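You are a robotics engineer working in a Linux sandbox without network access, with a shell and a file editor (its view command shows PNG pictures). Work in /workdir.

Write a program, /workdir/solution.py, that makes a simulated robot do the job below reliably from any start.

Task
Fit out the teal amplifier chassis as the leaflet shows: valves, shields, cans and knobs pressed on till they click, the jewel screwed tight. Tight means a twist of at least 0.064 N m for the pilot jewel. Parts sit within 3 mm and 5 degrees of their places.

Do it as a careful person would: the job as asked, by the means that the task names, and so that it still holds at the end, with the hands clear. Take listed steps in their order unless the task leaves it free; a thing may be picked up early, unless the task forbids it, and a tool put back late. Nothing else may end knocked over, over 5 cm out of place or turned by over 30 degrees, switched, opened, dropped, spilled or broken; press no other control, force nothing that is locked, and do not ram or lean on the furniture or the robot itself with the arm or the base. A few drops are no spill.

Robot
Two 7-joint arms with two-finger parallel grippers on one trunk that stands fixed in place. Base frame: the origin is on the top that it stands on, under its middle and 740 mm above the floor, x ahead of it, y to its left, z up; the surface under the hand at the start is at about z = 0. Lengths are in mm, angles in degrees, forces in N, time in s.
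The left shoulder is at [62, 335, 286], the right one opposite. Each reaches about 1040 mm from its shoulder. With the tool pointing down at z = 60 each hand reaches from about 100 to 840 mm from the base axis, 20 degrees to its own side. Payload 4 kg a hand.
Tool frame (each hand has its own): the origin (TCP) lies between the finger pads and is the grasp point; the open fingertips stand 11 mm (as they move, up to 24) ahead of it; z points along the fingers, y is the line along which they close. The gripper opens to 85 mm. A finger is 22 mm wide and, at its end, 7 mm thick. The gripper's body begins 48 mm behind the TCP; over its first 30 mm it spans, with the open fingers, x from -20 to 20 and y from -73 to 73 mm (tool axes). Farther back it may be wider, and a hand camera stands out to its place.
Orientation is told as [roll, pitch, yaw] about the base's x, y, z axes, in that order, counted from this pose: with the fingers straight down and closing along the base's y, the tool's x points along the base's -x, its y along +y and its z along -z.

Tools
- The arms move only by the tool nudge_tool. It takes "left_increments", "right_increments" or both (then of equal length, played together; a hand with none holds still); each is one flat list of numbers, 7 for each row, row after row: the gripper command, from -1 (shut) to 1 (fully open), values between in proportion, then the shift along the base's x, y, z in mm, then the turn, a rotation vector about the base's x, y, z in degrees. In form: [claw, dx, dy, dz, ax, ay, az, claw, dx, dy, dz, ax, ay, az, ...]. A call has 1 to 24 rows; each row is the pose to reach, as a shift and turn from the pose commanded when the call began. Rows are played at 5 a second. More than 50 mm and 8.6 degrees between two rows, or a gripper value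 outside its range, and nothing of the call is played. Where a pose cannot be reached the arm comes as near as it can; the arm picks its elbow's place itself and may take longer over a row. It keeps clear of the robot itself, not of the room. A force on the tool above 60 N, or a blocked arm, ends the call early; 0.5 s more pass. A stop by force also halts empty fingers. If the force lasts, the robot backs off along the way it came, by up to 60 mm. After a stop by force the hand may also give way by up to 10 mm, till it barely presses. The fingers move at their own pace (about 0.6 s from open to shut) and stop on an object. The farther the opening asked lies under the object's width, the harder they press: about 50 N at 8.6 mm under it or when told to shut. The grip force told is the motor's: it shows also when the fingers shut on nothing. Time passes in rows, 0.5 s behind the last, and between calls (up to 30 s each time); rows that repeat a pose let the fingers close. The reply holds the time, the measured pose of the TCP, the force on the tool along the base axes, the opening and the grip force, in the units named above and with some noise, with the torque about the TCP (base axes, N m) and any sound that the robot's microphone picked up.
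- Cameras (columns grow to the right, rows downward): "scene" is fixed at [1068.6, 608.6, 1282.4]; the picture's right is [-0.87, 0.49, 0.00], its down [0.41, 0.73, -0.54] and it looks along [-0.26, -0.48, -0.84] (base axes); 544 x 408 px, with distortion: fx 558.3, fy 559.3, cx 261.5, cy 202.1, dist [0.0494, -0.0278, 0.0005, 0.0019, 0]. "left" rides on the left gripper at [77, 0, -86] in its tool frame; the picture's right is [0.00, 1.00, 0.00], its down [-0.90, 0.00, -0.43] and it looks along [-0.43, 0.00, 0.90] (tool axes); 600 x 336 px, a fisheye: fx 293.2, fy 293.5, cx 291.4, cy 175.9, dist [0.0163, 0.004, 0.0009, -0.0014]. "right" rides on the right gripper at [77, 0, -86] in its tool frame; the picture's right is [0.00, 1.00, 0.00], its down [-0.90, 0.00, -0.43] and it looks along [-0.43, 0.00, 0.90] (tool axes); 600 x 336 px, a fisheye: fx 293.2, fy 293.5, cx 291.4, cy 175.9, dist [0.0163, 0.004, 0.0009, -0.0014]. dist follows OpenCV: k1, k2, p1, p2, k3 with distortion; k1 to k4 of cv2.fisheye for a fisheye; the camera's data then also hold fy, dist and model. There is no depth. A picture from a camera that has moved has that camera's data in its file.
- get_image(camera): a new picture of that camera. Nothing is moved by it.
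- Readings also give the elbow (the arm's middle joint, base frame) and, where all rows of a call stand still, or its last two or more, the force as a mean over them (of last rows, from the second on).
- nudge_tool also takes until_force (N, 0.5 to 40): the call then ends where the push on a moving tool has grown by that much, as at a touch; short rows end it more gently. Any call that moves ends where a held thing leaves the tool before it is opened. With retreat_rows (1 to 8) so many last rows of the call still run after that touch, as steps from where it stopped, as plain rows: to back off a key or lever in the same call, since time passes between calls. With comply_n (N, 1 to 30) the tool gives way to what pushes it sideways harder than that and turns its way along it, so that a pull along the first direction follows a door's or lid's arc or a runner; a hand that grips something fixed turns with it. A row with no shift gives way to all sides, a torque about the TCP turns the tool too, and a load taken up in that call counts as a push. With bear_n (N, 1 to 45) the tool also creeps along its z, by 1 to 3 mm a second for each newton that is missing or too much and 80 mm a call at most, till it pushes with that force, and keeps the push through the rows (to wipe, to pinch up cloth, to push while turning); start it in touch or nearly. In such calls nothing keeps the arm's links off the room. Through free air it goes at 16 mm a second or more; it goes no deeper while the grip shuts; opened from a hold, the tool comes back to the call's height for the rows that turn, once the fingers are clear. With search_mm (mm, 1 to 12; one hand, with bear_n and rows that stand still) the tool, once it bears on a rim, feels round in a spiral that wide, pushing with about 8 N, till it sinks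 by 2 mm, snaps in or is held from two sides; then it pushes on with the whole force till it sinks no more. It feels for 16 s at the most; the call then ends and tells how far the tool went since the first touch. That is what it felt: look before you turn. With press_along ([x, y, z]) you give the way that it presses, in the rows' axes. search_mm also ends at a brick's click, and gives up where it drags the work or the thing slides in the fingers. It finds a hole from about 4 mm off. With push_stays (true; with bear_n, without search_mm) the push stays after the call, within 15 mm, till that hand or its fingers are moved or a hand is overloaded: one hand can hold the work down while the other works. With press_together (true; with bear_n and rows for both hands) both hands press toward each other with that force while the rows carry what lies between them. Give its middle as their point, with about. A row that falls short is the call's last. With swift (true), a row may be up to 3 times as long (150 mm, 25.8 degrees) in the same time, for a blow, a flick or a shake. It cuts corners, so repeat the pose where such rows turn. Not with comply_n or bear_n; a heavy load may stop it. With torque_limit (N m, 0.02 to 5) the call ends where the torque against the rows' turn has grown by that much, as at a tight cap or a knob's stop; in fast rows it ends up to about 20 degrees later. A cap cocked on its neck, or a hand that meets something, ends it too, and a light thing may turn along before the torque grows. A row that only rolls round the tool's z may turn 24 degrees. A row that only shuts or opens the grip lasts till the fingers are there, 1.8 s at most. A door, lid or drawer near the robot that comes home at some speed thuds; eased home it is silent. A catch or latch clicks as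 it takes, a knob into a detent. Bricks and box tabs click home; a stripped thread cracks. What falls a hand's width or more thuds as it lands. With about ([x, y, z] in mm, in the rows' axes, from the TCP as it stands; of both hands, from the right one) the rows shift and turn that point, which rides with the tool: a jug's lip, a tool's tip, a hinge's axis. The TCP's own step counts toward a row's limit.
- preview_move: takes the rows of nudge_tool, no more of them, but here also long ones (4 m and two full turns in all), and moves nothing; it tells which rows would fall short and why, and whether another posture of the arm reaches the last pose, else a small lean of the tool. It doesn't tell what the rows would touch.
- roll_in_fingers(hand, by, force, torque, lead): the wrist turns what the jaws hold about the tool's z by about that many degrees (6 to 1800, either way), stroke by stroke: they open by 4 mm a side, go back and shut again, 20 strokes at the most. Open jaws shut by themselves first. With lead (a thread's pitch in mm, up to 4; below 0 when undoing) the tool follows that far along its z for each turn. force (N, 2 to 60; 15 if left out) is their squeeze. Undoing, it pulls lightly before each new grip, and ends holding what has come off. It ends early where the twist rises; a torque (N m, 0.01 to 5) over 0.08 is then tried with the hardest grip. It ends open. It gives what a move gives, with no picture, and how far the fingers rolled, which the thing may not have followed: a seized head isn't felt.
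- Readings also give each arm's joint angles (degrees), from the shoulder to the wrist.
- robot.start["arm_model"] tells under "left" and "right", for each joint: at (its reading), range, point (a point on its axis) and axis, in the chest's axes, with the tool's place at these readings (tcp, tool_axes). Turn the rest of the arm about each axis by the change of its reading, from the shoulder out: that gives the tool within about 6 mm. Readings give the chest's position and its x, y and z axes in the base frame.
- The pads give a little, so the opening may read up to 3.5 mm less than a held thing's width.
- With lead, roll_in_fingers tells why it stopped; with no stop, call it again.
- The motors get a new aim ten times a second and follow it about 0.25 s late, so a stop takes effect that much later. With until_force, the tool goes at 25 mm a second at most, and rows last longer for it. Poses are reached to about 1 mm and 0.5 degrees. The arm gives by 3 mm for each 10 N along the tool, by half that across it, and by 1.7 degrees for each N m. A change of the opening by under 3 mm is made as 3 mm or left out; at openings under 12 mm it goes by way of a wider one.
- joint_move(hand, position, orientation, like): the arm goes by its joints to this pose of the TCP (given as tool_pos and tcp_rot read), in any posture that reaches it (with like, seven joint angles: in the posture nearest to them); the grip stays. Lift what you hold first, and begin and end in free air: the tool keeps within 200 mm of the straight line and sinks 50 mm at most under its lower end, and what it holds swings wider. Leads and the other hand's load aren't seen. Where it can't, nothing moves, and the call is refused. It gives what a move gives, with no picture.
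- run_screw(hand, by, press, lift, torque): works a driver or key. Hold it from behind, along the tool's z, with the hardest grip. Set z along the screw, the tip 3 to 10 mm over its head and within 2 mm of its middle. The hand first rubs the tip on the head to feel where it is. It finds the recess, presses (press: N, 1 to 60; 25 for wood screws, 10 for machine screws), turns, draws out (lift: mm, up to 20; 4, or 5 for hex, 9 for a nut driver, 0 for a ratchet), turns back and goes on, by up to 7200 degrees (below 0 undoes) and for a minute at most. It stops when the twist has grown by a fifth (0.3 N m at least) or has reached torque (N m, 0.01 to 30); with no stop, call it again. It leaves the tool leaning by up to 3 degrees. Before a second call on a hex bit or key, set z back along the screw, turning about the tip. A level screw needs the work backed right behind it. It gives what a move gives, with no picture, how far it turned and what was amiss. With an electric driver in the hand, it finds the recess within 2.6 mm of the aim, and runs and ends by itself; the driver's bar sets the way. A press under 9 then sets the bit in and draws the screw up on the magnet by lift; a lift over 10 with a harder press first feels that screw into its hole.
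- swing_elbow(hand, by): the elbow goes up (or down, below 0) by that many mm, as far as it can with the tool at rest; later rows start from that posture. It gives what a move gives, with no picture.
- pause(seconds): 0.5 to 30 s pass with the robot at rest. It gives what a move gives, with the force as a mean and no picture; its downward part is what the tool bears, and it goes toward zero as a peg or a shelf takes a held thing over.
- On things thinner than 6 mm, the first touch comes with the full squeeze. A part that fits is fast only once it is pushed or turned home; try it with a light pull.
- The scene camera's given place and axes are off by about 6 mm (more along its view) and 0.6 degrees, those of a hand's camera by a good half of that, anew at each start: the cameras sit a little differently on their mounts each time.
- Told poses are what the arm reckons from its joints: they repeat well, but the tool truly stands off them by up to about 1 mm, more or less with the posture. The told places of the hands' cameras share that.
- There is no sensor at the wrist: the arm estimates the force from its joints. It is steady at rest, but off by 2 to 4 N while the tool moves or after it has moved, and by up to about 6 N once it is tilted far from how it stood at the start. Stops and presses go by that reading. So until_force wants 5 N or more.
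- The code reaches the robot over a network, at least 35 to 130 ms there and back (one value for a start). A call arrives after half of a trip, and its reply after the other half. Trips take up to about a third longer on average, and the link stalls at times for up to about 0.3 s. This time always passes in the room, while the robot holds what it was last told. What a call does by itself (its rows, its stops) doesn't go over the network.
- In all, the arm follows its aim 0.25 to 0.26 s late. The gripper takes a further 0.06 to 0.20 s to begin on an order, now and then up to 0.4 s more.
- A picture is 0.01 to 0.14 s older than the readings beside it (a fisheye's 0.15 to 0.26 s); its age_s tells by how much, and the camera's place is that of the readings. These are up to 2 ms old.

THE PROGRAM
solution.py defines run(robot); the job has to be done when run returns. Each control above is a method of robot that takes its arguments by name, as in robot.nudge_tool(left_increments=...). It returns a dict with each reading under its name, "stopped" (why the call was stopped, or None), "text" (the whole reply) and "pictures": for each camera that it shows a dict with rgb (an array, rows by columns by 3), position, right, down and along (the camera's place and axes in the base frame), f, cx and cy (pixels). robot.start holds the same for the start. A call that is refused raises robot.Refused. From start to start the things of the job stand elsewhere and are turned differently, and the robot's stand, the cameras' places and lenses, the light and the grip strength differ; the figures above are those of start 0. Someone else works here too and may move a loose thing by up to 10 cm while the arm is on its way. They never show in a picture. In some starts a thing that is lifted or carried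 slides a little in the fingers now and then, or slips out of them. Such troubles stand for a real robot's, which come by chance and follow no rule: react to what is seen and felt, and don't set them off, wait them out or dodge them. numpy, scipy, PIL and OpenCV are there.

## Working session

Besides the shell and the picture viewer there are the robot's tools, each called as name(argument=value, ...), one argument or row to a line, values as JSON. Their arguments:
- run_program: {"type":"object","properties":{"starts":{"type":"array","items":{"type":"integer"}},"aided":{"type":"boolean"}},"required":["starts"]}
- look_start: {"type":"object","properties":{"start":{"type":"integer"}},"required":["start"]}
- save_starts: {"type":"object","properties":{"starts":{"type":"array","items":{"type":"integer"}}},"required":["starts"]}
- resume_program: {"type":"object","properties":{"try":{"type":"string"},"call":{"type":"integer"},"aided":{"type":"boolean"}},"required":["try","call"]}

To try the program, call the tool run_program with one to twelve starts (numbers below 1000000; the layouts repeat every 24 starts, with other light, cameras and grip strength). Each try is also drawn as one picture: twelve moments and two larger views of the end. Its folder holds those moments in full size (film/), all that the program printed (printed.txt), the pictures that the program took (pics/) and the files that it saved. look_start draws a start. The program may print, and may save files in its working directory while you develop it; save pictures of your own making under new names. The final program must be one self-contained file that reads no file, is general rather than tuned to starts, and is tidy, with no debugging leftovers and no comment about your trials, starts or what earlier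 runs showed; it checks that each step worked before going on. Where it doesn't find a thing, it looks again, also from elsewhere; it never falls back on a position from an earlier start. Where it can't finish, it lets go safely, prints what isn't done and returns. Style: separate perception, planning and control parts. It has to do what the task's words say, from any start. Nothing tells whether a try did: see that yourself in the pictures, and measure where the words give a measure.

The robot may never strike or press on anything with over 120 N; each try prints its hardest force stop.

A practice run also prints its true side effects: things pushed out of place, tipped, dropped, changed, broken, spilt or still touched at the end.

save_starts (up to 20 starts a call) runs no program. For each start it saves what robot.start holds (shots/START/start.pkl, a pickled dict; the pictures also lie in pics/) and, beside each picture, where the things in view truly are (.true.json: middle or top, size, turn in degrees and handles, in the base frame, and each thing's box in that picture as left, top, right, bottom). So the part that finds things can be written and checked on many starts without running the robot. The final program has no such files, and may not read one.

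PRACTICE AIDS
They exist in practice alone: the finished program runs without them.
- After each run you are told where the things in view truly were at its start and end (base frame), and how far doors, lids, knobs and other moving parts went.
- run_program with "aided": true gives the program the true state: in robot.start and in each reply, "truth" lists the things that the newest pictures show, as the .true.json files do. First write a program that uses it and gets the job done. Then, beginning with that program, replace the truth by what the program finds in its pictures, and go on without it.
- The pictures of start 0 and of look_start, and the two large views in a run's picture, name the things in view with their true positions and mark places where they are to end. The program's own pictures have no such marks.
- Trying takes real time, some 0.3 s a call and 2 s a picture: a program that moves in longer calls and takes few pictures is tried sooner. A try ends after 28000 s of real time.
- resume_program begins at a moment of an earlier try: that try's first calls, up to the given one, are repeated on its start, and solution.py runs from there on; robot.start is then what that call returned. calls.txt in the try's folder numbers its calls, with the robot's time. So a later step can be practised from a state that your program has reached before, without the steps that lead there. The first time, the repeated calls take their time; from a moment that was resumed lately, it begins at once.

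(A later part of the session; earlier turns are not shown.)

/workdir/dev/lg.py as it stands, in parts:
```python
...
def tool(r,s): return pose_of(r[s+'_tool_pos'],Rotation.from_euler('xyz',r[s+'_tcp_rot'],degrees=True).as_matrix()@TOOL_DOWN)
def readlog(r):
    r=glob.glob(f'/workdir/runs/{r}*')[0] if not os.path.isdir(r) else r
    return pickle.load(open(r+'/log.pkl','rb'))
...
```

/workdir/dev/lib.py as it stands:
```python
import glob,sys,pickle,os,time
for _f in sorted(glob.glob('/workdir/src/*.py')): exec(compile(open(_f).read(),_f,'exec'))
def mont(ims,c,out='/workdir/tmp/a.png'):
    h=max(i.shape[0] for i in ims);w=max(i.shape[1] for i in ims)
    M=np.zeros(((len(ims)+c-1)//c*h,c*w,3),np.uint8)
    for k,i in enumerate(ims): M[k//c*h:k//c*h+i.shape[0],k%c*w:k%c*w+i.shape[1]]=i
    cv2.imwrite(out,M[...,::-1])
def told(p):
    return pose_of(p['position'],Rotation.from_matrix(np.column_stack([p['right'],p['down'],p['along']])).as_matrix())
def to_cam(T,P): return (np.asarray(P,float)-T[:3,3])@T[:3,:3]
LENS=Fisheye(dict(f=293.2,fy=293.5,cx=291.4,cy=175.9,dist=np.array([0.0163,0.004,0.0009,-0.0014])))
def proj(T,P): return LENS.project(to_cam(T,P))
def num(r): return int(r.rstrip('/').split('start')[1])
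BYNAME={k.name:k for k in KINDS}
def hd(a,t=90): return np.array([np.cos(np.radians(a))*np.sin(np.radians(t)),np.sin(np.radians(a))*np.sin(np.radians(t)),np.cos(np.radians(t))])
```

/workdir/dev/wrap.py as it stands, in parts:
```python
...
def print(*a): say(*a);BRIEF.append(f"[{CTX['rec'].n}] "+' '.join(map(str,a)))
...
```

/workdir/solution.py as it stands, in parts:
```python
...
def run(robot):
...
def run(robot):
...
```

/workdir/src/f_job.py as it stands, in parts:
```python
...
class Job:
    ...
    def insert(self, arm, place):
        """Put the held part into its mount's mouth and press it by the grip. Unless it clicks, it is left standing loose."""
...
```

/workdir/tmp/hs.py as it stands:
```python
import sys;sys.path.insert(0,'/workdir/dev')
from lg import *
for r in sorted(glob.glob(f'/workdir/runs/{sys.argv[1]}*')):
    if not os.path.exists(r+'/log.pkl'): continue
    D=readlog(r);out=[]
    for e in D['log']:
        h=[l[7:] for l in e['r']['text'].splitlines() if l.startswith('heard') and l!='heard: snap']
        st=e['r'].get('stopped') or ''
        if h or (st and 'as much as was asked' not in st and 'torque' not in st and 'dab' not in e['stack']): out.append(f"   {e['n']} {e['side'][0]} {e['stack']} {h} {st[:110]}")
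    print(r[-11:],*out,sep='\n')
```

run_program(
  starts=[135,138,139,140,141,142,143,144,145,146,159,163],
  aided=true,
)

```text
start 135: the program ran to its end; ended at 2159 s after 1027 calls; force stops 0; side effects: none; picture: runs/052_start135/film.png
truly, at the start (base frame, mm): valve amplifier chassis middle [666.0, 1.0, 62.0], turned -91.0 degrees; small valve middle [496.0, 423.0, 10.0], turned 50.0 degrees; small valve middle [612.0, 226.0, 22.0], turned 107.0 degrees; small valve middle [532.0, 381.0, 22.0], turned 124.0 degrees; valve shield middle [697.0, 280.0, 25.0], turned -56.0 degrees; valve shield middle [651.0, 369.0, 25.0], turned -73.0 degrees; valve shield middle [569.0, -358.0, 25.0], turned 3.0 degrees; power valve middle [438.0, -180.0, 18.0], turned 177.0 degrees; power valve middle [525.0, 270.0, 60.0], turned -90.0 degrees; rectifier valve middle [424.0, -274.0, 16.0], turned -138.0 degrees; capacitor can middle [768.0, -297.0, 28.0], turned -7.0 degrees; capacitor can middle [493.0, -338.0, 28.0], turned 14.0 degrees; control knob middle [546.0, -409.0, 10.0], turned 43.0 degrees; control knob middle [792.0, -396.0, 10.0], turned 21.0 degrees; control knob middle [700.0, 232.0, 22.0], turned -66.0 degrees; control knob middle [727.0, 425.0, 12.0], turned 180.0 degrees
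truly, at the end (base frame, mm): valve amplifier chassis middle [667.0, 1.0, 62.0], turned -91.0 degrees; small valve middle [666.0, -123.0, 86.0], turned -89.0 degrees; small valve middle [669.0, 1.0, 86.0], turned 162.0 degrees; small valve middle [668.0, -61.0, 86.0], turned 161.0 degrees; valve shield middle [668.0, -61.0, 88.0], turned -148.0 degrees; valve shield middle [667.0, -123.0, 88.0], turned 176.0 degrees; valve shield middle [669.0, 1.0, 88.0], turned 117.0 degrees; power valve middle [731.0, -80.0, 105.0], turned -157.0 degrees; power valve middle [733.0, -12.0, 105.0], turned 69.0 degrees; rectifier valve middle [734.0, 56.0, 98.0], turned -33.0 degrees; capacitor can middle [665.0, 141.0, 88.0], turned 137.0 degrees; capacitor can middle [664.0, 73.0, 88.0], turned 149.0 degrees; control knob middle [605.0, -10.0, 70.0], turned 159.0 degrees; control knob middle [604.0, -72.0, 70.0], turned 6.0 degrees; control knob middle [606.0, 52.0, 70.0], turned 159.0 degrees; control knob middle [602.0, -134.0, 70.0], turned -75.0 degrees
[459] valve shield: the part slipped out
[734] pilot jewel: the part has slid in the fingers
[966] control knob: the part is not where it was
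[974] control knob: the part is not where it was
[1027] All parts are fitted.
[1027] cpu 249 calls 1027 pics 210 MB 290

start 138: the program ran to its end; ended at 2217 s after 1104 calls; force stops 0; side effects: none; picture: runs/052_start138/film.png
truly, at the start (base frame, mm): valve amplifier chassis middle [615.0, 10.0, 62.0], turned 90.0 degrees; small valve middle [574.0, 418.0, 10.0], turned 61.0 degrees; small valve middle [646.0, 235.0, 22.0], turned 56.0 degrees; small valve middle [496.0, 424.0, 10.0], turned 151.0 degrees; valve shield middle [607.0, 219.0, 25.0], turned -113.0 degrees; valve shield middle [645.0, 369.0, 25.0], turned -140.0 degrees; valve shield middle [585.0, -293.0, 25.0], turned -92.0 degrees; power valve middle [519.0, -440.0, 18.0], turned -82.0 degrees; power valve middle [525.0, 270.0, 60.0], turned -90.0 degrees; rectifier valve middle [736.0, -388.0, 16.0], turned 88.0 degrees; capacitor can middle [356.0, -221.0, 16.0], turned 153.0 degrees; capacitor can middle [465.0, -209.0, 23.0], turned 147.0 degrees; control knob middle [552.0, -219.0, 22.0], turned -137.0 degrees; control knob middle [814.0, -196.0, 15.0], turned -23.0 degrees; control knob middle [751.0, 253.0, 22.0], turned 55.0 degrees; control knob middle [720.0, 339.0, 22.0], turned -5.0 degrees
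truly, at the end (base frame, mm): valve amplifier chassis middle [616.0, 10.0, 62.0], turned 90.0 degrees; small valve middle [614.0, 72.0, 86.0], turned 73.0 degrees; small valve middle [614.0, 10.0, 86.0], turned -66.0 degrees; valve shield middle [614.0, 134.0, 88.0], turned 14.0 degrees; valve shield middle [614.0, 10.0, 88.0], turned 42.0 degrees; valve shield middle [614.0, 72.0, 88.0], turned 87.0 degrees; power valve middle [551.0, 90.0, 106.0], turned 27.0 degrees; power valve middle [550.0, 22.0, 105.0], turned 16.0 degrees; rectifier valve middle [550.0, -46.0, 98.0], turned -125.0 degrees; capacitor can middle [620.0, -62.0, 88.0], turned -167.0 degrees; capacitor can middle [620.0, -130.0, 88.0], turned -65.0 degrees; control knob middle [678.0, 84.0, 70.0], turned 178.0 degrees; control knob middle [678.0, 146.0, 70.0], turned 8.0 degrees; control knob middle [678.0, 22.0, 70.0], turned -33.0 degrees; control knob middle [678.0, -40.0, 70.0], turned -37.0 degrees; pilot jewel middle [682.0, -130.0, 71.0], turned 17.0 degrees
[565] valve shield: the part slipped out
[989] control knob: the part slipped out
[1104] All parts are fitted.
[1104] cpu 184 calls 1104 pics 227 MB 315

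start 139: the program ran to its end; ended at 2006 s after 942 calls; force stops 0; side effects: none; picture: runs/052_start139/film.png
truly, at the start (base frame, mm): valve amplifier chassis middle [644.0, 25.0, 62.0], turned 175.0 degrees; small valve middle [550.0, 261.0, 22.0], turned 13.0 degrees; small valve middle [753.0, 180.0, 22.0], turned -3.0 degrees; small valve middle [724.0, 221.0, 22.0], turned -22.0 degrees; valve shield middle [560.0, 364.0, 19.0], turned 21.0 degrees; valve shield middle [662.0, 330.0, 25.0], turned 143.0 degrees; valve shield middle [554.0, -453.0, 13.0], turned -48.0 degrees; power valve middle [832.0, -276.0, 21.0], turned -90.0 degrees; power valve middle [610.0, 385.0, 18.0], turned 85.0 degrees; rectifier valve middle [452.0, -242.0, 16.0], turned -150.0 degrees; capacitor can middle [458.0, -301.0, 21.0], turned -132.0 degrees; capacitor can middle [647.0, -276.0, 28.0], turned 180.0 degrees; control knob middle [816.0, -241.0, 10.0], turned 125.0 degrees; control knob middle [727.0, -419.0, 22.0], turned -67.0 degrees; control knob middle [564.0, 208.0, 22.0], turned 134.0 degrees; control knob middle [700.0, 275.0, 22.0], turned 81.0 degrees
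truly, at the end (base frame, mm): valve amplifier chassis middle [645.0, 25.0, 62.0], turned 175.0 degrees; small valve middle [521.0, 33.0, 86.0], turned 86.0 degrees; small valve middle [583.0, 28.0, 86.0], turned 102.0 degrees; valve shield middle [583.0, 28.0, 88.0], turned 118.0 degrees; valve shield middle [645.0, 23.0, 88.0], turned 56.0 degrees; valve shield middle [521.0, 33.0, 88.0], turned -12.0 degrees; power valve middle [627.0, -40.0, 105.0], turned -62.0 degrees; power valve middle [560.0, -34.0, 105.0], turned 142.0 degrees; rectifier valve middle [695.0, -46.0, 98.0], turned -162.0 degrees; capacitor can middle [717.0, 22.0, 88.0], turned -104.0 degrees; capacitor can middle [785.0, 17.0, 88.0], turned 102.0 degrees; control knob middle [515.0, 98.0, 70.0], turned 86.0 degrees; control knob middle [577.0, 93.0, 70.0], turned -172.0 degrees; control knob middle [638.0, 88.0, 70.0], turned 179.0 degrees; control knob middle [700.0, 82.0, 70.0], turned 111.0 degrees; pilot jewel middle [790.0, 78.0, 71.0], turned -38.0 degrees
[624] pilot jewel: no part is at hand
[942] All parts are fitted.
[942] cpu 123 calls 942 pics 191 MB 288

start 140: the program ran to its end; ended at 1946 s after 914 calls; force stops 0; side effects: none; picture: runs/052_start140/film.png
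truly, at the start (base frame, mm): valve amplifier chassis middle [535.0, -63.0, 62.0], turned -96.0 degrees; small valve middle [444.0, 365.0, 12.0], turned 151.0 degrees; small valve middle [603.0, 368.0, 10.0], turned 38.0 degrees; small valve middle [515.0, 321.0, 22.0], turned 31.0 degrees; valve shield middle [689.0, 225.0, 25.0], turned 110.0 degrees; valve shield middle [435.0, 282.0, 25.0], turned 168.0 degrees; valve shield middle [624.0, -323.0, 25.0], turned -91.0 degrees; power valve middle [475.0, -375.0, 60.0], turned -90.0 degrees; power valve middle [475.0, 220.0, 60.0], turned -90.0 degrees; rectifier valve middle [342.0, -282.0, 16.0], turned -32.0 degrees; capacitor can middle [765.0, -442.0, 16.0], turned 78.0 degrees; capacitor can middle [492.0, -453.0, 16.0], turned 124.0 degrees; control knob middle [672.0, -464.0, 10.0], turned 83.0 degrees; control knob middle [767.0, -268.0, 10.0], turned -134.0 degrees; control knob middle [633.0, 364.0, 10.0], turned 45.0 degrees; control knob middle [697.0, 159.0, 22.0], turned -9.0 degrees
truly, at the end (base frame, mm): valve amplifier chassis middle [536.0, -63.0, 62.0], turned -96.0 degrees; small valve middle [538.0, -63.0, 86.0], turned -75.0 degrees; small valve middle [531.0, -125.0, 86.0], turned 5.0 degrees; valve shield middle [531.0, -125.0, 88.0], turned 177.0 degrees; valve shield middle [538.0, -63.0, 88.0], turned 152.0 degrees; valve shield middle [525.0, -186.0, 88.0], turned -54.0 degrees; power valve middle [600.0, -82.0, 105.0], turned 54.0 degrees; power valve middle [593.0, -149.0, 105.0], turned -116.0 degrees; rectifier valve middle [607.0, -14.0, 98.0], turned 131.0 degrees; capacitor can middle [539.0, 9.0, 88.0], turned 158.0 degrees; capacitor can middle [547.0, 77.0, 88.0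], turned 128.0 degrees; control knob middle [460.0, -191.0, 70.0], turned 97.0 degrees; control knob middle [466.0, -130.0, 70.0], turned 144.0 degrees; control knob middle [473.0, -68.0, 70.0], turned 135.0 degrees; control knob middle [479.0, -7.0, 70.0], turned 87.0 degrees; pilot jewel middle [485.0, 83.0, 71.0], turned 24.0 degrees
[212] power valve: the part has slid in the fingers
[914] All parts are fitted.
[914] cpu 134 calls 914 pics 191 MB 262

start 141: the program ran to its end; ended at 1850 s after 870 calls; force stops 0; side effects: none; picture: runs/052_start141/film.png
truly, at the start (base frame, mm): valve amplifier chassis middle [615.0, -40.0, 62.0], turned 90.0 degrees; small valve middle [574.0, 257.0, 22.0], turned 148.0 degrees; small valve middle [713.0, 279.0, 22.0], turned -6.0 degrees; small valve middle [690.0, 232.0, 22.0], turned 23.0 degrees; valve shield middle [683.0, 376.0, 15.0], turned -165.0 degrees; valve shield middle [511.0, 355.0, 21.0], turned 132.0 degrees; valve shield middle [705.0, -422.0, 25.0], turned -83.0 degrees; power valve middle [706.0, -461.0, 18.0], turned 88.0 degrees; power valve middle [525.0, 220.0, 60.0], turned -90.0 degrees; rectifier valve middle [773.0, -368.0, 28.0], turned 112.0 degrees; capacitor can middle [553.0, -348.0, 28.0], turned 25.0 degrees; capacitor can middle [425.0, -370.0, 16.0], turned -151.0 degrees; control knob middle [568.0, -272.0, 22.0], turned -130.0 degrees; control knob middle [812.0, -265.0, 16.0], turned 169.0 degrees; control knob middle [751.0, 323.0, 22.0], turned 142.0 degrees; control knob middle [689.0, 187.0, 22.0], turned -7.0 degrees
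truly, at the end (base frame, mm): valve amplifier chassis middle [616.0, -40.0, 62.0], turned 90.0 degrees; small valve middle [614.0, -40.0, 86.0], turned 86.0 degrees; small valve middle [614.0, 22.0, 86.0], turned 73.0 degrees; valve shield middle [614.0, 22.0, 88.0], turned -106.0 degrees; valve shield middle [614.0, -40.0, 88.0], turned 8.0 degrees; valve shield middle [614.0, 84.0, 88.0], turned -130.0 degrees; power valve middle [550.0, 40.0, 105.0], turned 89.0 degrees; power valve middle [550.0, -28.0, 105.0], turned 131.0 degrees; rectifier valve middle [549.0, -96.0, 98.0], turned 131.0 degrees; capacitor can middle [619.0, -180.0, 88.0], turned -66.0 degrees; capacitor can middle [619.0, -112.0, 88.0], turned 76.0 degrees; control knob middle [678.0, 96.0, 70.0], turned 47.0 degrees; control knob middle [678.0, -90.0, 70.0], turned -55.0 degrees; control knob middle [678.0, -28.0, 70.0], turned 63.0 degrees; control knob middle [678.0, 34.0, 70.0], turned -67.0 degrees; pilot jewel middle [681.0, -180.0, 71.0], turned -166.0 degrees
[672] control knob: the fingers missed the part
[682] control knob: the part is not where it was
[870] All parts are fitted.
[870] cpu 192 calls 870 pics 191 MB 256

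start 142: the program ran to its end; ended at 1745 s after 850 calls; force stops 0; side effects: none; picture: runs/052_start142/film.png
truly, at the start (base frame, mm): valve amplifier chassis middle [615.0, -77.0, 62.0], turned 86.0 degrees; small valve middle [702.0, 199.0, 22.0], turned -24.0 degrees; small valve middle [662.0, 281.0, 22.0], turned -108.0 degrees; small valve middle [438.0, 169.0, 22.0], turned -98.0 degrees; valve shield middle [577.0, 173.0, 25.0], turned -43.0 degrees; valve shield middle [520.0, 340.0, 25.0], turned 28.0 degrees; valve shield middle [623.0, -457.0, 15.0], turned -179.0 degrees; power valve middle [632.0, -314.0, 30.0], turned 161.0 degrees; power valve middle [649.0, 154.0, 30.0], turned -28.0 degrees; rectifier valve middle [362.0, -290.0, 16.0], turned 36.0 degrees; capacitor can middle [456.0, -443.0, 21.0], turned -91.0 degrees; capacitor can middle [383.0, -364.0, 16.0], turned -119.0 degrees; control knob middle [580.0, -358.0, 22.0], turned 65.0 degrees; control knob middle [735.0, -443.0, 10.0], turned -170.0 degrees; control knob middle [507.0, 159.0, 22.0], turned -147.0 degrees; control knob middle [644.0, 354.0, 16.0], turned 45.0 degrees
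truly, at the end (base frame, mm): valve amplifier chassis middle [616.0, -77.0, 62.0], turned 86.0 degrees; valve shield middle [614.0, -77.0, 88.0], turned -110.0 degrees; valve shield middle [619.0, -15.0, 88.0], turned 75.0 degrees; valve shield middle [623.0, 47.0, 88.0], turned 28.0 degrees; power valve middle [556.0, 8.0, 105.0], turned -79.0 degrees; power valve middle [551.0, -60.0, 105.0], turned -154.0 degrees; rectifier valve middle [546.0, -128.0, 98.0], turned -7.0 degrees; capacitor can middle [615.0, -149.0, 88.0], turned 180.0 degrees; capacitor can middle [609.0, -217.0, 88.0], turned 33.0 degrees; control knob middle [683.0, -8.0, 70.0], turned -159.0 degrees; control knob middle [688.0, 54.0, 70.0], turned -143.0 degrees; control knob middle [679.0, -70.0, 70.0], turned -173.0 degrees; control knob middle [674.0, -132.0, 70.0], turned 177.0 degrees; pilot jewel middle [671.0, -222.0, 71.0], turned 118.0 degrees; red patch lead middle [600.0, -496.0, 3.0]; green patch plug middle [393.0, 424.0, 7.0], turned 80.0 degrees
[389] valve shield: something is in the part's way
[664] control knob: the part is not where it was
[850] All parts are fitted.
[850] cpu 111 calls 850 pics 170 MB 255

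start 143: the program ran to its end; ended at 1918 s after 912 calls; force stops 0; side effects: none; picture: runs/052_start143/film.png
truly, at the start (base frame, mm): valve amplifier chassis middle [627.0, 27.0, 62.0], turned 66.0 degrees; small valve middle [584.0, 409.0, 15.0], turned 28.0 degrees; small valve middle [524.0, 405.0, 16.0], turned 143.0 degrees; small valve middle [748.0, 380.0, 22.0], turned 1.0 degrees; valve shield middle [624.0, 364.0, 25.0], turned -115.0 degrees; valve shield middle [683.0, 412.0, 13.0], turned -178.0 degrees; valve shield middle [622.0, -273.0, 25.0], turned 134.0 degrees; power valve middle [653.0, -408.0, 25.0], turned -65.0 degrees; power valve middle [525.0, 270.0, 60.0], turned -90.0 degrees; rectifier valve middle [729.0, -282.0, 28.0], turned -174.0 degrees; capacitor can middle [784.0, -393.0, 16.0], turned 56.0 degrees; capacitor can middle [486.0, -411.0, 16.0], turned -156.0 degrees; control knob middle [579.0, -369.0, 22.0], turned -2.0 degrees; control knob middle [814.0, -228.0, 10.0], turned 84.0 degrees; control knob middle [617.0, 301.0, 22.0], turned -90.0 degrees; control knob middle [701.0, 357.0, 22.0], turned 79.0 degrees
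truly, at the end (base frame, mm): valve amplifier chassis middle [628.0, 27.0, 62.0], turned 66.0 degrees; small valve middle [651.0, 84.0, 86.0], turned -174.0 degrees; small valve middle [626.0, 28.0, 86.0], turned 65.0 degrees; valve shield middle [651.0, 84.0, 88.0], turned 3.0 degrees; valve shield middle [626.0, 28.0, 88.0], turned -103.0 degrees; valve shield middle [676.0, 141.0, 88.0], turned -108.0 degrees; power valve middle [572.0, 65.0, 105.0], turned -17.0 degrees; power valve middle [600.0, 127.0, 105.0], turned -54.0 degrees; rectifier valve middle [545.0, 3.0, 98.0], turned 161.0 degrees; capacitor can middle [574.0, -103.0, 88.0], turned -149.0 degrees; capacitor can middle [602.0, -41.0, 88.0], turned -125.0 degrees; control knob middle [689.0, 13.0, 70.0], turned -93.0 degrees; control knob middle [664.0, -44.0, 70.0], turned 68.0 degrees; control knob middle [715.0, 69.0, 70.0], turned -5.0 degrees; control knob middle [740.0, 126.0, 70.0], turned 84.0 degrees; pilot jewel middle [631.0, -128.0, 71.0], turned 95.0 degrees
[912] All parts are fitted.
[912] cpu 175 calls 912 pics 189 MB 279

start 144: the program ran to its end; ended at 2571 s after 1216 calls; force stops 0; side effects: none; picture: runs/052_start144/film.png
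truly, at the start (base frame, mm): valve amplifier chassis middle [580.0, 24.0, 62.0], turned 13.0 degrees; small valve middle [463.0, 369.0, 10.0], turned 87.0 degrees; small valve middle [671.0, 194.0, 22.0], turned 172.0 degrees; small valve middle [679.0, 272.0, 22.0], turned 97.0 degrees; valve shield middle [618.0, 274.0, 25.0], turned 146.0 degrees; valve shield middle [624.0, 328.0, 25.0], turned -59.0 degrees; valve shield middle [450.0, -268.0, 25.0], turned 153.0 degrees; power valve middle [510.0, -462.0, 18.0], turned 136.0 degrees; power valve middle [539.0, 382.0, 18.0], turned 92.0 degrees; rectifier valve middle [614.0, -441.0, 16.0], turned -83.0 degrees; capacitor can middle [567.0, -335.0, 28.0], turned -75.0 degrees; capacitor can middle [689.0, -451.0, 16.0], turned -179.0 degrees; control knob middle [749.0, -433.0, 16.0], turned -127.0 degrees; control knob middle [727.0, -292.0, 22.0], turned -12.0 degrees; control knob middle [497.0, 266.0, 22.0], turned 31.0 degrees; control knob middle [691.0, 371.0, 12.0], turned -179.0 degrees
truly, at the end (base frame, mm): valve amplifier chassis middle [581.0, 24.0, 62.0], turned 13.0 degrees; small valve middle [580.0, 25.0, 86.0], turned 73.0 degrees; small valve middle [640.0, 40.0, 86.0], turned -139.0 degrees; valve shield middle [580.0, 26.0, 88.0], turned -177.0 degrees; valve shield middle [701.0, 54.0, 88.0], turned 166.0 degrees; valve shield middle [641.0, 40.0, 88.0], turned -56.0 degrees; power valve middle [577.0, 91.0, 105.0], turned -113.0 degrees; power valve middle [643.0, 106.0, 105.0], turned 48.0 degrees; rectifier valve middle [511.0, 75.0, 98.0], turned -7.0 degrees; capacitor can middle [445.0, -13.0, 88.0], turned -110.0 degrees; capacitor can middle [512.0, 3.0, 88.0], turned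 -64.0 degrees; control knob middle [607.0, -34.0, 70.0], turned 4.0 degrees; control knob middle [667.0, -20.0, 70.0], turned -26.0 degrees; control knob middle [727.0, -5.0, 70.0], turned -134.0 degrees; control knob middle [546.0, -48.0, 70.0], turned 10.0 degrees; pilot jewel middle [460.0, -73.0, 71.0], turned 164.0 degrees
[341] small valve: the part slipped out
[412] small valve: no part is at hand
[484] small valve: the part did not click
[492] small valve: the part did not click
[514] small valve: the part has slid in the fingers
[621] valve shield: the part slipped out
[727] valve shield: no part is at hand
[1052] control knob: no part is at hand
[1216] All parts are fitted.
[1216] cpu 275 calls 1216 pics 281 MB 354

start 145: the program ran to its end; ended at 2595 s after 1243 calls; force stops 0; side effects: va can0 on the floor; picture: runs/052_start145/film.png
truly, at the start (base frame, mm): valve amplifier chassis middle [565.0, -102.0, 62.0], turned 180.0 degrees; small valve middle [643.0, 370.0, 10.0], turned 91.0 degrees; small valve middle [439.0, 296.0, 22.0], turned -41.0 degrees; small valve middle [537.0, 167.0, 22.0], turned -59.0 degrees; valve shield middle [504.0, 382.0, 13.0], turned -142.0 degrees; valve shield middle [515.0, 214.0, 25.0], turned 169.0 degrees; valve shield middle [393.0, -273.0, 13.0], turned -155.0 degrees; power valve middle [391.0, -352.0, 18.0], turned 163.0 degrees; power valve middle [686.0, 152.0, 30.0], turned -37.0 degrees; rectifier valve middle [700.0, -343.0, 28.0], turned 157.0 degrees; capacitor can middle [761.0, -279.0, 24.0], turned -29.0 degrees; capacitor can middle [411.0, -436.0, 19.0], turned -77.0 degrees; control knob middle [492.0, -238.0, 22.0], turned 156.0 degrees; control knob middle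 [611.0, -341.0, 22.0], turned 109.0 degrees; control knob middle [491.0, 170.0, 22.0], turned 178.0 degrees; control knob middle [544.0, 362.0, 10.0], turned 80.0 degrees
truly, at the end (base frame, mm): valve amplifier chassis middle [565.0, -102.0, 62.0], turned 180.0 degrees; valve shield middle [565.0, -104.0, 88.0], turned -155.0 degrees; valve shield middle [503.0, -104.0, 88.0], turned 56.0 degrees; valve shield middle [441.0, -104.0, 88.0], turned 88.0 degrees; power valve middle [553.0, -168.0, 105.0], turned 2.0 degrees; power valve middle [485.0, -168.0, 105.0], turned 102.0 degrees; rectifier valve middle [621.0, -168.0, 98.0], turned 102.0 degrees; capacitor can middle [705.0, -99.0, 88.0], turned 171.0 degrees; control knob middle [492.0, -238.0, 22.0], turned 156.0 degrees; control knob middle [611.0, -341.0, 22.0], turned 109.0 degrees; control knob middle [491.0, 170.0, 22.0], turned 178.0 degrees; control knob middle [545.0, 362.0, 10.0], turned 79.0 degrees; pilot jewel middle [766.0, -366.0, 11.0], turned 121.0 degrees; red patch lead middle [600.0, -495.0, 3.0]; green patch plug middle [393.0, 424.0, 7.0], turned 80.0 degrees; green patch plug middle [393.0, 396.0, 7.0], turned 53.0 degrees
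pacitor can: no part is at hand
[816] capacitor can: no part is at hand
[885] capacitor can: no part is at hand
[947] capacitor can: no part is at hand
[1012] capacitor can: no part is at hand
[1067] capacitor can: no part is at hand
[1127] capacitor can: no part is at hand
[1185] capacitor can: no part is at hand
[1240] capacitor can: no part is at hand
[1242] Not fitted: capacitor can, pilot jewel, control knob, control knob, control knob, control knob
[1242] cpu 206 calls 1242 pics 375 MB 435

start 146: the program ran to its end; ended at 2386 s after 1071 calls; force stops 1, the hardest at 60 N; side effects: none; picture: runs/052_start146/film.png
truly, at the start (base frame, mm): valve amplifier chassis middle [687.0, 79.0, 62.0], turned 178.0 degrees; small valve middle [542.0, 396.0, 22.0], turned 145.0 degrees; small valve middle [675.0, 452.0, 10.0], turned -96.0 degrees; small valve middle [604.0, 259.0, 22.0], turned 40.0 degrees; valve shield middle [796.0, 428.0, 25.0], turned 83.0 degrees; valve shield middle [546.0, 496.0, 13.0], turned 145.0 degrees; valve shield middle [500.0, -287.0, 13.0], turned -147.0 degrees; power valve middle [755.0, -368.0, 18.0], turned -91.0 degrees; power valve middle [553.0, 262.0, 30.0], turned -29.0 degrees; rectifier valve middle [474.0, -108.0, 16.0], turned -37.0 degrees; capacitor can middle [807.0, -255.0, 28.0], turned 139.0 degrees; capacitor can middle [643.0, -235.0, 28.0], turned 109.0 degrees; control knob middle [543.0, -345.0, 12.0], turned -172.0 degrees; control knob middle [798.0, -133.0, 22.0], turned 47.0 degrees; control knob middle [670.0, 299.0, 22.0], turned 74.0 degrees; control knob middle [676.0, 350.0, 22.0], turned -77.0 degrees
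truly, at the end (base frame, mm): valve amplifier chassis middle [688.0, 79.0, 62.0], turned 178.0 degrees; small valve middle [626.0, 78.0, 86.0], turned 101.0 degrees; small valve middle [564.0, 80.0, 86.0], turned 8.0 degrees; valve shield middle [626.0, 78.0, 88.0], turned 70.0 degrees; valve shield middle [688.0, 77.0, 88.0], turned 86.0 degrees; valve shield middle [564.0, 80.0, 88.0], turned -49.0 degrees; power valve middle [606.0, 15.0, 105.0], turned -124.0 degrees; power valve middle [674.0, 13.0, 105.0], turned -141.0 degrees; rectifier valve middle [742.0, 11.0, 98.0], turned -48.0 degrees; capacitor can middle [760.0, 81.0, 88.0], turned 176.0 degrees; capacitor can middle [828.0, 79.0, 88.0], turned 130.0 degrees; control knob middle [554.0, 144.0, 70.0], turned 69.0 degrees; control knob middle [616.0, 143.0, 70.0], turned 32.0 degrees; control knob middle [740.0, 139.0, 70.0], turned 59.0 degrees; control knob middle [678.0, 141.0, 70.0], turned 69.0 degrees; pilot jewel middle [830.0, 141.0, 71.0], turned 115.0 degrees
[391] small valve: the part did not click
[399] small valve: the part did not click
[1071] All parts are fitted.
[1071] cpu 164 calls 1071 pics 189 MB 263

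start 159: the program ran to its end; ended at 2381 s after 1204 calls; force stops 0; side effects: none; picture: runs/052_start159/film.png
truly, at the start (base frame, mm): valve amplifier chassis middle [666.0, 1.0, 62.0], turned -91.0 degrees; small valve middle [496.0, 423.0, 10.0], turned 50.0 degrees; small valve middle [612.0, 226.0, 22.0], turned 107.0 degrees; small valve middle [532.0, 381.0, 22.0], turned 124.0 degrees; valve shield middle [697.0, 280.0, 25.0], turned -56.0 degrees; valve shield middle [651.0, 369.0, 25.0], turned -73.0 degrees; valve shield middle [569.0, -358.0, 25.0], turned 3.0 degrees; power valve middle [438.0, -180.0, 18.0], turned 177.0 degrees; power valve middle [525.0, 270.0, 60.0], turned -90.0 degrees; rectifier valve middle [424.0, -274.0, 16.0], turned -138.0 degrees; capacitor can middle [768.0, -297.0, 28.0], turned -7.0 degrees; capacitor can middle [493.0, -338.0, 28.0], turned 14.0 degrees; control knob middle [546.0, -409.0, 10.0], turned 43.0 degrees; control knob middle [792.0, -396.0, 10.0], turned 21.0 degrees; control knob middle [700.0, 232.0, 22.0], turned -66.0 degrees; control knob middle [727.0, 425.0, 12.0], turned 180.0 degrees
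truly, at the end (base frame, mm): valve amplifier chassis middle [667.0, 1.0, 62.0], turned -91.0 degrees; small valve middle [667.0, -123.0, 86.0], turned -27.0 degrees; small valve middle [669.0, 1.0, 86.0], turned 159.0 degrees; small valve middle [668.0, -60.0, 86.0], turned 161.0 degrees; valve shield middle [668.0, -61.0, 88.0], turned -145.0 degrees; valve shield middle [667.0, -123.0, 88.0], turned -166.0 degrees; valve shield middle [669.0, 1.0, 88.0], turned 117.0 degrees; power valve middle [731.0, -80.0, 105.0], turned 134.0 degrees; power valve middle [733.0, -12.0, 105.0], turned 83.0 degrees; rectifier valve middle [734.0, 56.0, 98.0], turned -34.0 degrees; capacitor can middle [666.0, 141.0, 88.0], turned 136.0 degrees; capacitor can middle [664.0, 73.0, 88.0], turned -66.0 degrees; control knob middle [605.0, -9.0, 70.0], turned -150.0 degrees; control knob middle [604.0, -71.0, 70.0], turned -9.0 degrees; control knob middle [606.0, 53.0, 70.0], turned 56.0 degrees; control knob middle [602.0, -133.0, 70.0], turned 175.0 degrees
[110] rectifier valve: the part slipped out
[381] power valve: the part did not find the mouth of its mount
[882] capacitor can: the part did not find the mouth of its mount
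[1204] All parts are fitted.
[1204] cpu 227 calls 1204 pics 220 MB 278

start 163: the program ran to its end; ended at 1831 s after 871 calls; force stops 0; side effects: none; picture: runs/052_start163/film.png
truly, at the start (base frame, mm): valve amplifier chassis middle [644.0, 25.0, 62.0], turned 175.0 degrees; small valve middle [550.0, 261.0, 22.0], turned 13.0 degrees; small valve middle [753.0, 180.0, 22.0], turned -3.0 degrees; small valve middle [724.0, 221.0, 22.0], turned -22.0 degrees; valve shield middle [560.0, 364.0, 19.0], turned 21.0 degrees; valve shield middle [662.0, 330.0, 25.0], turned 143.0 degrees; valve shield middle [554.0, -453.0, 13.0], turned -48.0 degrees; power valve middle [832.0, -276.0, 21.0], turned -90.0 degrees; power valve middle [610.0, 385.0, 18.0], turned 85.0 degrees; rectifier valve middle [452.0, -242.0, 16.0], turned -150.0 degrees; capacitor can middle [458.0, -301.0, 21.0], turned -132.0 degrees; capacitor can middle [647.0, -276.0, 28.0], turned 180.0 degrees; control knob middle [816.0, -241.0, 10.0], turned 125.0 degrees; control knob middle [727.0, -419.0, 22.0], turned -67.0 degrees; control knob middle [564.0, 208.0, 22.0], turned 134.0 degrees; control knob middle [700.0, 275.0, 22.0], turned 81.0 degrees
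truly, at the end (base frame, mm): valve amplifier chassis middle [645.0, 24.0, 62.0], turned 175.0 degrees; small valve middle [583.0, 28.0, 86.0], turned 86.0 degrees; small valve middle [521.0, 33.0, 86.0], turned 87.0 degrees; valve shield middle [583.0, 28.0, 88.0], turned -56.0 degrees; valve shield middle [645.0, 22.0, 88.0], turned 56.0 degrees; valve shield middle [521.0, 33.0, 88.0], turned -42.0 degrees; power valve middle [627.0, -40.0, 105.0], turned 69.0 degrees; power valve middle [559.0, -35.0, 105.0], turned 139.0 degrees; rectifier valve middle [695.0, -46.0, 98.0], turned -163.0 degrees; capacitor can middle [717.0, 22.0, 88.0], turned -118.0 degrees; capacitor can middle [785.0, 16.0, 88.0], turned 101.0 degrees; control knob middle [515.0, 98.0, 70.0], turned 49.0 degrees; control knob middle [576.0, 92.0, 70.0], turned -73.0 degrees; control knob middle [638.0, 87.0, 70.0], turned 179.0 degrees; control knob middle [700.0, 82.0, 70.0], turned -10.0 degrees; pilot jewel middle [790.0, 78.0, 71.0], turned -106.0 degrees
[871] All parts are fitted.
[871] cpu 105 calls 871 pics 164 MB 269
```

```bash
cd /workdir && cp tmp/sol_052.py solution.py
grep -n -m1 -B22 -A6 "capacitor can: " runs/052_start145/trace.txt | cut -c1-220; echo; sed -n '/^\[3[5-9][0-9] /p;/^\[4[0-3][0-9] /p' runs/052_start146/trace.txt | cut -c1-260 | head -32
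```

```text
37-[354 t727]   pushes 3 [123.0,1.9,57.8]@10/1S [123.0,1.9,57.8]@10/1S [123.0,1.9,57.8]@1/0S
38-[362 t751] PICK left valve shield [506.0, 383.0, 14.0] err [1.6, 0.8, 0.5] tilt 90/90 sure 1.6 lean 45 grip 45 merit 8.9 -> SEAT
39-[374 t778]   held err [-0.2, -0.8, -0.7] tilt 0/3 
40-[374 t778]   refit True [-0.2, -0.2] 179.9
41-[376 t780]   held err [-0.5, -0.2, -1.3] tilt 0/3 
42-[390 t804]   pushes 3 [-0.3,2.7,64.4]@10/3 spiral[-0.2,4.4,57.5] [-0.4,4.0,55.6]@31/7S
43-[400 t830] PICK left valve shield [516.0, 215.0, 25.0] err [1.0, 1.0, 0.5] tilt 90/90 sure 2.0 lean 30 grip 60 merit 6.8 -> SEAT
44-[410 t854]   held err [-1.2, 0.0, 1.8] tilt 0/1 
45-[410 t854]   refit True [-0.1, -0.1] 179.8
46-[412 t857]   held err [-0.6, 0.2, 2.4] tilt 0/1 
47-[426 t879]   pushes 3 [61.4,3.0,67.3]@11/1 spiral[61.8,2.3,60.7] [62.0,8.0,51.2]@32/3
48-[427 t880]   FASTEN valve shield (62, 2) top 119
49-[432 t895]   refit True [0.1, -0.0] 179.8
50-[440 t907]   pushes 1 141.9@34/7S
51-[452 t940] PICK left valve shield [394.0, -272.0, 14.0] err [1.3, 0.8, 0.5] tilt 90/90 sure 0.5 lean 0 grip 90 merit 6.3 -> ('LIE', [456.0, 80.0, 26.0])
52-[461 t961]   held err [-0.2, -0.1, -0.6] tilt 90/89 
53-[477 t1002] PICK right valve shield [455.0, 76.0, 23.0] err [-0.8, -0.4, -1.9] tilt 91/90 sure 2.4 lean 31 grip 60 merit 8.5 -> SEAT
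54-[486 t1022]   held err [0.1, -1.8, 1.2] tilt 0/1 
55-[486 t1022]   refit True [0.0, 0.2] 179.8
56-[488 t1024]   held err [0.6, -1.4, 0.7] tilt 0/2 
57-[497 t1040]   pushes 3 [123.8,2.2,65.5]@9/1 spiral[123.1,3.8,58.8] [122.9,3.7,57.6]@23/4S
58-[508 t1065] PICK right capacitor can [761.0, -280.0, 23.0] err [-0.9, -0.8, -0.6] tilt 109/109 sure 4.1 lean 11 grip 120 merit 5.9 -> ('LIE', [695.0, -341.0, 28.0])
59:[516 t1084] capacitor can: the part slipped out
60-[516 t1084]   RECOVER [('right', 'stopped in row 1 (right hand): the held thing left the tool; the commanded pose is now the measured one', 'heard: thud')]
61-[573 t1194]   UNTANGLE right [62.0, -43.0, 76.0, 124.0, 23.0, 66.0, 23.0] 106
62-[580 t1210]   survey 15 9
63-[592 t1246] PICK right capacitor can [409.0, -435.0, 18.0] err [-0.8, 0.6, -0.8] tilt 98/97 sure 3.5 lean 17 grip 90 merit 7.1 -> ('LIE', [680.0, -280.0, 28.0])
64-[600 t1264]   held err [-0.1, -0.1, -0.5] tilt 90/88 
65-[611 t1282] PICK right capacitor can [671.0, -277.0, 28.0] err [-0.8, -0.9, -0.3] tilt 90/91 sure 3.5 lean 45 grip 45 merit 12.0 -> SEAT

[373 t755]   pushes 6 [125.0,2.8,62.7]@16/5 [125.0,2.9,62.5]@27/4 [118.1,4.2,64.4]@16/2 [124.9,2.4,62.6]@16/3 [124.9,2.4,62.5]@28/5 [125.0,2.4,61.2]@43/6
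[374 t757]   FASTEN small valve (124, 2) top 113
[378 t769]   refit True [0.2, -0.0] 178.3
[390 t786]   pushes 1 109.1@4/1
[391 t787] small valve: the part did not click
[391 t787]   RECOVER []
[393 t791]   FASTEN small valve (124, 2) top 113
[395 t794]   refit True [0.1, -0.0] 178.3
[398 t800]   pushes 1 122.9@3/1
[399 t802] small valve: the part did not click
[399 t802]   RECOVER []
[408 t819] PICK left small valve [593.0, 100.0, 67.0] err [-0.0, -1.4, -0.0] tilt 90/91 sure 2.5 lean 30 grip 60 merit 10.4 -> SEAT
[419 t848]   held err [-0.4, 0.2, -1.3] tilt 0/1 
[419 t848]   refit True [-0.1, 0.1] 178.3
[421 t852]   held err [0.4, -0.2, -1.6] tilt 0/1 
[430 t863]   pushes 3 [124.5,2.2,60.0]@15/3 [124.7,2.6,56.4]@15/3S [124.7,2.6,56.4]@2/2S
[438 t889] PICK left valve shield [547.0, 497.0, 13.0] err [1.4, 1.3, 0.5] tilt 90/90 sure 3.1 lean 30 grip 60 merit 8.0 -> SEAT
```

```bash
cd /workdir && python3 tmp/pt.py 052 | sed 's/np.float64//g'; python3 tmp/hs.py 052 2>&1 | cut -c1-210 | head -40
```

```text
052_start140 477 lean 0 w16 first -0.1 min -1.4 last -1.1 Fmax 34 SNAP  [('valve shi', 89.0)] [86.0]
052_start144 483 lean 0 w12 first -8.9 min -8.9 last -8.9 Fmax 2   [('small val', 67.0)] [67.0]
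052_start144 491 lean 0 w12 first -9.5 min -9.5 last -9.5 Fmax 0   [('small val', 67.0)] [67.0]
052_start145 435 lean 0 w17 first -0.1 min -1.8 last -1.3 Fmax 34 SNAP  [('small val', 86.0)] [88.0]
052_start146 381 lean 0 w12 first 6.3 min -24.8 last -24.8 Fmax 26   [('small val', 90.0)] [67.0]
052_start146 398 lean 0 w12 first -10.3 min -10.3 last -10.3 Fmax 3   [('small val', 67.0)] [67.0]
52_start135
   459 l set_down>bring_over>travel [] stopped in row 24 (left hand): the held thing left the tool; the commanded pose is now the measured one
52_start138
   565 l set_down>bring_over>travel [] stopped in row 10 (left hand): the held thing left the tool; the commanded pose is now the measured one
   986 l pick [] stopped in row 4 (left hand): the held thing left the tool; the commanded pose is now the measured one
52_start139
52_start140
52_start141
52_start142
52_start143
52_start144
   337 l pick [] stopped in row 4 (left hand): the held thing left the tool; the commanded pose is now the measured one
   618 l pick [] stopped in row 5 (left hand): the held thing left the tool; the commanded pose is now the measured one
52_start145
   516 r set_down>bring_over>travel ['thud'] stopped in row 1 (right hand): the held thing left the tool; the commanded pose is now the measured one
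52_start146
   390 r fasten>press_top [] stopped in row 3 (right hand): the force on the tool passed its limit at 60 N (the readings are from after the
52_start159
   107 l pick [] stopped in row 4 (left hand): the held thing left the tool; the commanded pose is now the measured one
52_start163
```

```bash
cd /workdir && cat > tmp/sv.py <<'E'
import sys;sys.path.insert(0,'/workdir/dev')
from lg import *
D=readlog(sys.argv[1]);a,b=int(sys.argv[2]),int(sys.argv[3]);name=sys.argv[4]
for e in D['log']:
    if a<=e['n']<=b and 'pic' not in e:
        r=e['r'];s=e['side'];T=tool(r,s);tr=r.get('truth',[])
        c=sorted([t for t in tr if t['name'].startswith(name)],key=lambda t:np.linalg.norm(t['centre']-T[:3,3]))[:1]
        print(e['n'],e['stack'].split('>')[-1][:9],np.round(T[:3,3],1).tolist(),np.round(r[s+'_tcp_rot']).astype(int).tolist(),'F',np.round(r[s+'_force']).astype(int).tolist(),'w',r[s+'_width'],[(list(map(int,t['centre'])),t.get('tilt')) for t in c],'SNAP'*('snap' in r['text']),(r['stopped'] or '')[8:16]+(r['stopped'] or '')[30:52])
E
python3 tmp/sv.py 052_start145 509 516 cap; echo; grep -n "PICK" runs/052_start146/trace.txt | sed -n 8,12p | cut -c1-200; python3 tmp/sv.py 052_start146 353 390 small
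```

```text
509 pick [727.0, -355.8, 80.6] [36, 35, -68] F [2, -1, 1] w 53.7 [([762, -279, 24], 109)]  
510 travel [770.4, -278.8, 81.7] [0, 10, -173] F [1, -1, -1] w 53.7 [([762, -279, 24], 109)]  
511 travel [770.4, -278.6, 82.2] [0, 10, -173] F [1, 0, 0] w 53.7 [([762, -279, 24], 109)]  
513 pick [770.4, -278.6, 36.3] [0, 10, -173] F [1, -1, 0] w 53.2 [([762, -279, 24], 109)]  
514 pick [770.6, -278.2, 37.5] [0, 11, -173] F [1, -1, 2] w 30.5 [([761, -279, 24], 109)]  
515 pick [770.6, -279.0, 82.6] [0, 11, -173] F [0, -2, 0] w 20.8 [([799, -274, 30], 178)]  
516 travel [770.6, -279.0, 82.1] [0, 11, -173] F [0, -2, 0] w 0.0 [([410, -436, 19], 97)]  in row 1 the held thing left t

32:[302 t637] PICK left small valve [677.0, 452.0, 10.0] err [1.5, 1.0, 0.0] tilt 90/90 sure 3.8 lean 0 grip 90 merit 0.8 -> ('LIE', [722.0, 405.0, 22.0])
34:[326 t689] PICK left small valve [724.0, 406.0, 22.0] err [1.9, 0.8, -0.0] tilt 90/90 sure 3.7 lean 30 grip 60 merit 6.0 -> SEAT
49:[408 t819] PICK left small valve [593.0, 100.0, 67.0] err [-0.0, -1.4, -0.0] tilt 90/91 sure 2.5 lean 30 grip 60 merit 10.4 -> SEAT
54:[438 t889] PICK left valve shield [547.0, 497.0, 13.0] err [1.4, 1.3, 0.5] tilt 90/90 sure 3.1 lean 30 grip 60 merit 8.0 -> SEAT
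59:[474 t968] PICK left valve shield [798.0, 429.0, 25.0] err [1.5, 0.9, 0.5] tilt 90/90 sure 0.4 lean 15 grip 105 merit 4.9 -> ('LIE', [751.0, 255.0, 26.0])
353 dab [575.2, 97.4, 88.3] [1, -60, -106] F [-2, 1, 14] w 19.9 [([570, 79, 93], 1)]  
354 dab [575.7, 97.2, 88.5] [1, -60, -106] F [-1, -1, -2] w 19.9 [([571, 79, 93], 1)]  
355 lift [575.6, 97.5, 93.4] [1, -60, -106] F [0, -2, -2] w 19.9 [([571, 79, 98], 1)]  
356 dab [568.2, 100.5, 93.7] [0, -60, -105] F [0, -3, -1] w 19.9 [([563, 82, 98], 1)]  
357 dab [568.3, 100.7, 89.3] [0, -60, -105] F [0, -2, 0] w 19.9 [([563, 82, 94], 1)]  
358 dab [568.6, 99.3, 87.5] [0, -60, -105] F [1, -3, 2] w 19.9 [([564, 81, 92], 1)]  
359 dab [568.8, 99.3, 86.5] [0, -60, -105] F [-2, -1, 8] w 19.9 [([564, 81, 91], 2)]  
360 dab [568.8, 99.3, 86.5] [0, -61, -105] F [-3, 0, 10] w 19.9 [([564, 81, 91], 2)]  
361 dab [568.8, 99.4, 86.4] [0, -61, -105] F [-4, 0, 14] w 19.9 [([564, 81, 91], 2)]  
362 dab [568.8, 99.5, 86.2] [0, -61, -105] F [-4, 1, 22] w 19.9 [([564, 81, 91], 2)]  
363 dab [568.8, 99.6, 86.1] [0, -61, -105] F [-5, 2, 25] w 19.9 [([564, 81, 91], 2)]  
364 dab [568.8, 99.6, 87.0] [0, -61, -105] F [0, -1, 2] w 19.9 [([564, 81, 92], 3)]  
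365 insert [568.9, 99.7, 86.2] [0, -62, -105] F [-1, -1, 7] w 19.9 [([564, 81, 91], 3)]  
366 insert [568.9, 99.8, 86.2] [0, -62, -105] F [-3, 1, 14] w 19.9 [([564, 82, 91], 3)]  
367 insert [569.0, 99.8, 86.1] [0, -62, -105] F [-4, 2, 21] w 19.9 [([564, 82, 91], 3)]  
368 insert [569.1, 99.9, 85.9] [0, -63, -105] F [-5, 3, 27] w 19.9 [([564, 82, 91], 4)]  
369 insert [569.2, 100.3, 84.8] [1, -63, -106] F [-5, 4, 33] w 19.9 [([564, 82, 90], 4)]  
370 insert [569.1, 100.4, 84.5] [1, -63, -106] F [-4, 3, 36] w 19.9 [([564, 82, 90], 4)]  
371 insert [568.8, 100.5, 84.1] [2, -63, -107] F [-4, 4, 41] w 19.9 [([564, 83, 90], 5)]  
372 insert [568.7, 100.6, 84.0] [2, -63, -107] F [0, -2, 0] w 19.9 [([564, 83, 90], 5)]  
373 let_go [568.7, 100.6, 83.9] [2, -63, -107] F [0, -2, -1] w 31.7 [([565, 85, 90], 10)]  
374 let_go [568.9, 100.5, 129.9] [2, -63, -107] F [0, -1, -2] w 31.7 [([565, 85, 90], 10)]  
375 travel [479.9, 559.8, 309.6] [0, 0, -180] F [0, -1, 1] w 31.7 [([565, 85, 90], 10)]  
376 travel [554.5, 4.7, 173.4] [0, 0, -21] F [0, -1, 0] w 48.7 [([565, 85, 90], 10)]  
377 travel [564.3, 80.4, 155.8] [0, 0, 0] F [0, -2, 0] w 48.7 [([565, 85, 90], 10)]  
379 come_over [564.3, 80.3, 155.9] [0, 0, 0] F [0, -2, -1] w 48.7 [([565, 85, 90], 10)]  
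380 come_over [564.3, 80.3, 155.9] [0, 0, 0] F [0, -2, -1] w 12.0 [([565, 85, 90], 10)]  
381 press_top [565.6, 82.2, 140.2] [0, 0, 0] F [0, 1, 1] w 12.0 [([565, 85, 90], 11)]  in row 1: the force on the too
382 press_top [564.6, 82.2, 140.0] [0, 0, 0] F [-1, 1, 6] w 12.0 [([565, 85, 90], 11)]  
383 press_top [565.8, 83.2, 139.6] [1, 0, 0] F [0, 1, 10] w 12.0 [([565, 86, 90], 13)]  
384 press_top [566.7, 84.3, 138.8] [1, 0, 0] F [0, 0, 15] w 12.0 [([566, 86, 89], 15)]  
385 press_top [567.0, 85.4, 138.1] [1, 0, 0] F [-1, 1, 19] w 12.0 [([566, 87, 89], 16)]  
386 press_top [567.6, 87.3, 137.5] [2, -1, 0] F [0, 1, 23] w 12.5 [([566, 88, 89], 19)]  
387 press_top [567.5, 92.1, 136.3] [2, -1, 0] F [3, 9, 25] w 12.7 [([566, 91, 89], 25)]  
388 press_top [568.6, 97.2, 133.3] [3, -1, 0] F [3, 13, 21] w 13.2 [([567, 93, 87], 32)]  
389 press_top [570.0, 101.3, 131.0] [3, -1, 0] F [3, 13, 25] w 13.2 [([567, 95, 87], 38)]  
390 press_top [567.6, 89.3, 109.1] [0, 0, 0] F [0, -1, 3] w 10.8 [([570, 93, 75], 90)]  in row 3 the force on the tool
```

```bash
cd /workdir && sed -n '/^\[4[3-9][0-9] /p' runs/052_start144/trace.txt | cut -c1-260 | head -9; sed -n '/^\[5[89][0-9] /p;/^\[6[0-2][0-9] /p' runs/046_start122/trace.txt | cut -c1-260 | head -9
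```

```text
[433 t874]   held err [0.9, 0.1, -0.5] tilt 0/2 
[433 t874]   refit True [0.0, 0.1] 13.5
[435 t878]   held err [0.6, 0.3, -0.3] tilt 0/2 
[473 t922]   pushes 6 [1.4,2.3,61.4]@17/4 [1.4,2.3,61.3]@27/5 [3.1,-3.1,64.6]@15/3 [1.9,2.4,61.5]@16/4 [1.9,2.4,61.4]@28/6 [1.7,2.3,61.4]@42/6
[475 t924]   FASTEN small valve (0, 2) top 113
[480 t935]   refit True [-0.1, 0.1] 13.5
[483 t942]   pushes 1 123.8@2/1
[484 t943] small valve: the part did not click
[484 t943]   RECOVER [('right', None, 'heard: snap')]
[616 t1246]   pushes 7 [121.7,3.9,63.8]@14/3 [124.4,4.7,63.7]@14/2 [120.4,0.7,63.9]@18/4 [122.4,-1.1,63.7]@15/3 [125.5,2.4,61.9]@16/2 [125.5,2.4,61.9]@26/4 [125.7,2.5,62.1]@44/6
[617 t1247]   FASTEN small valve (124, 2) top 113
[621 t1259]   refit True [0.7, -0.5] 178.2
[624 t1266]   pushes 1 123.7@-0/2
[625 t1267] small valve: the part did not click
[625 t1267]   RECOVER []
[627 t1270]   FASTEN small valve (124, 2) top 113
[629 t1273]   refit True [0.3, -0.3] 178.2
```

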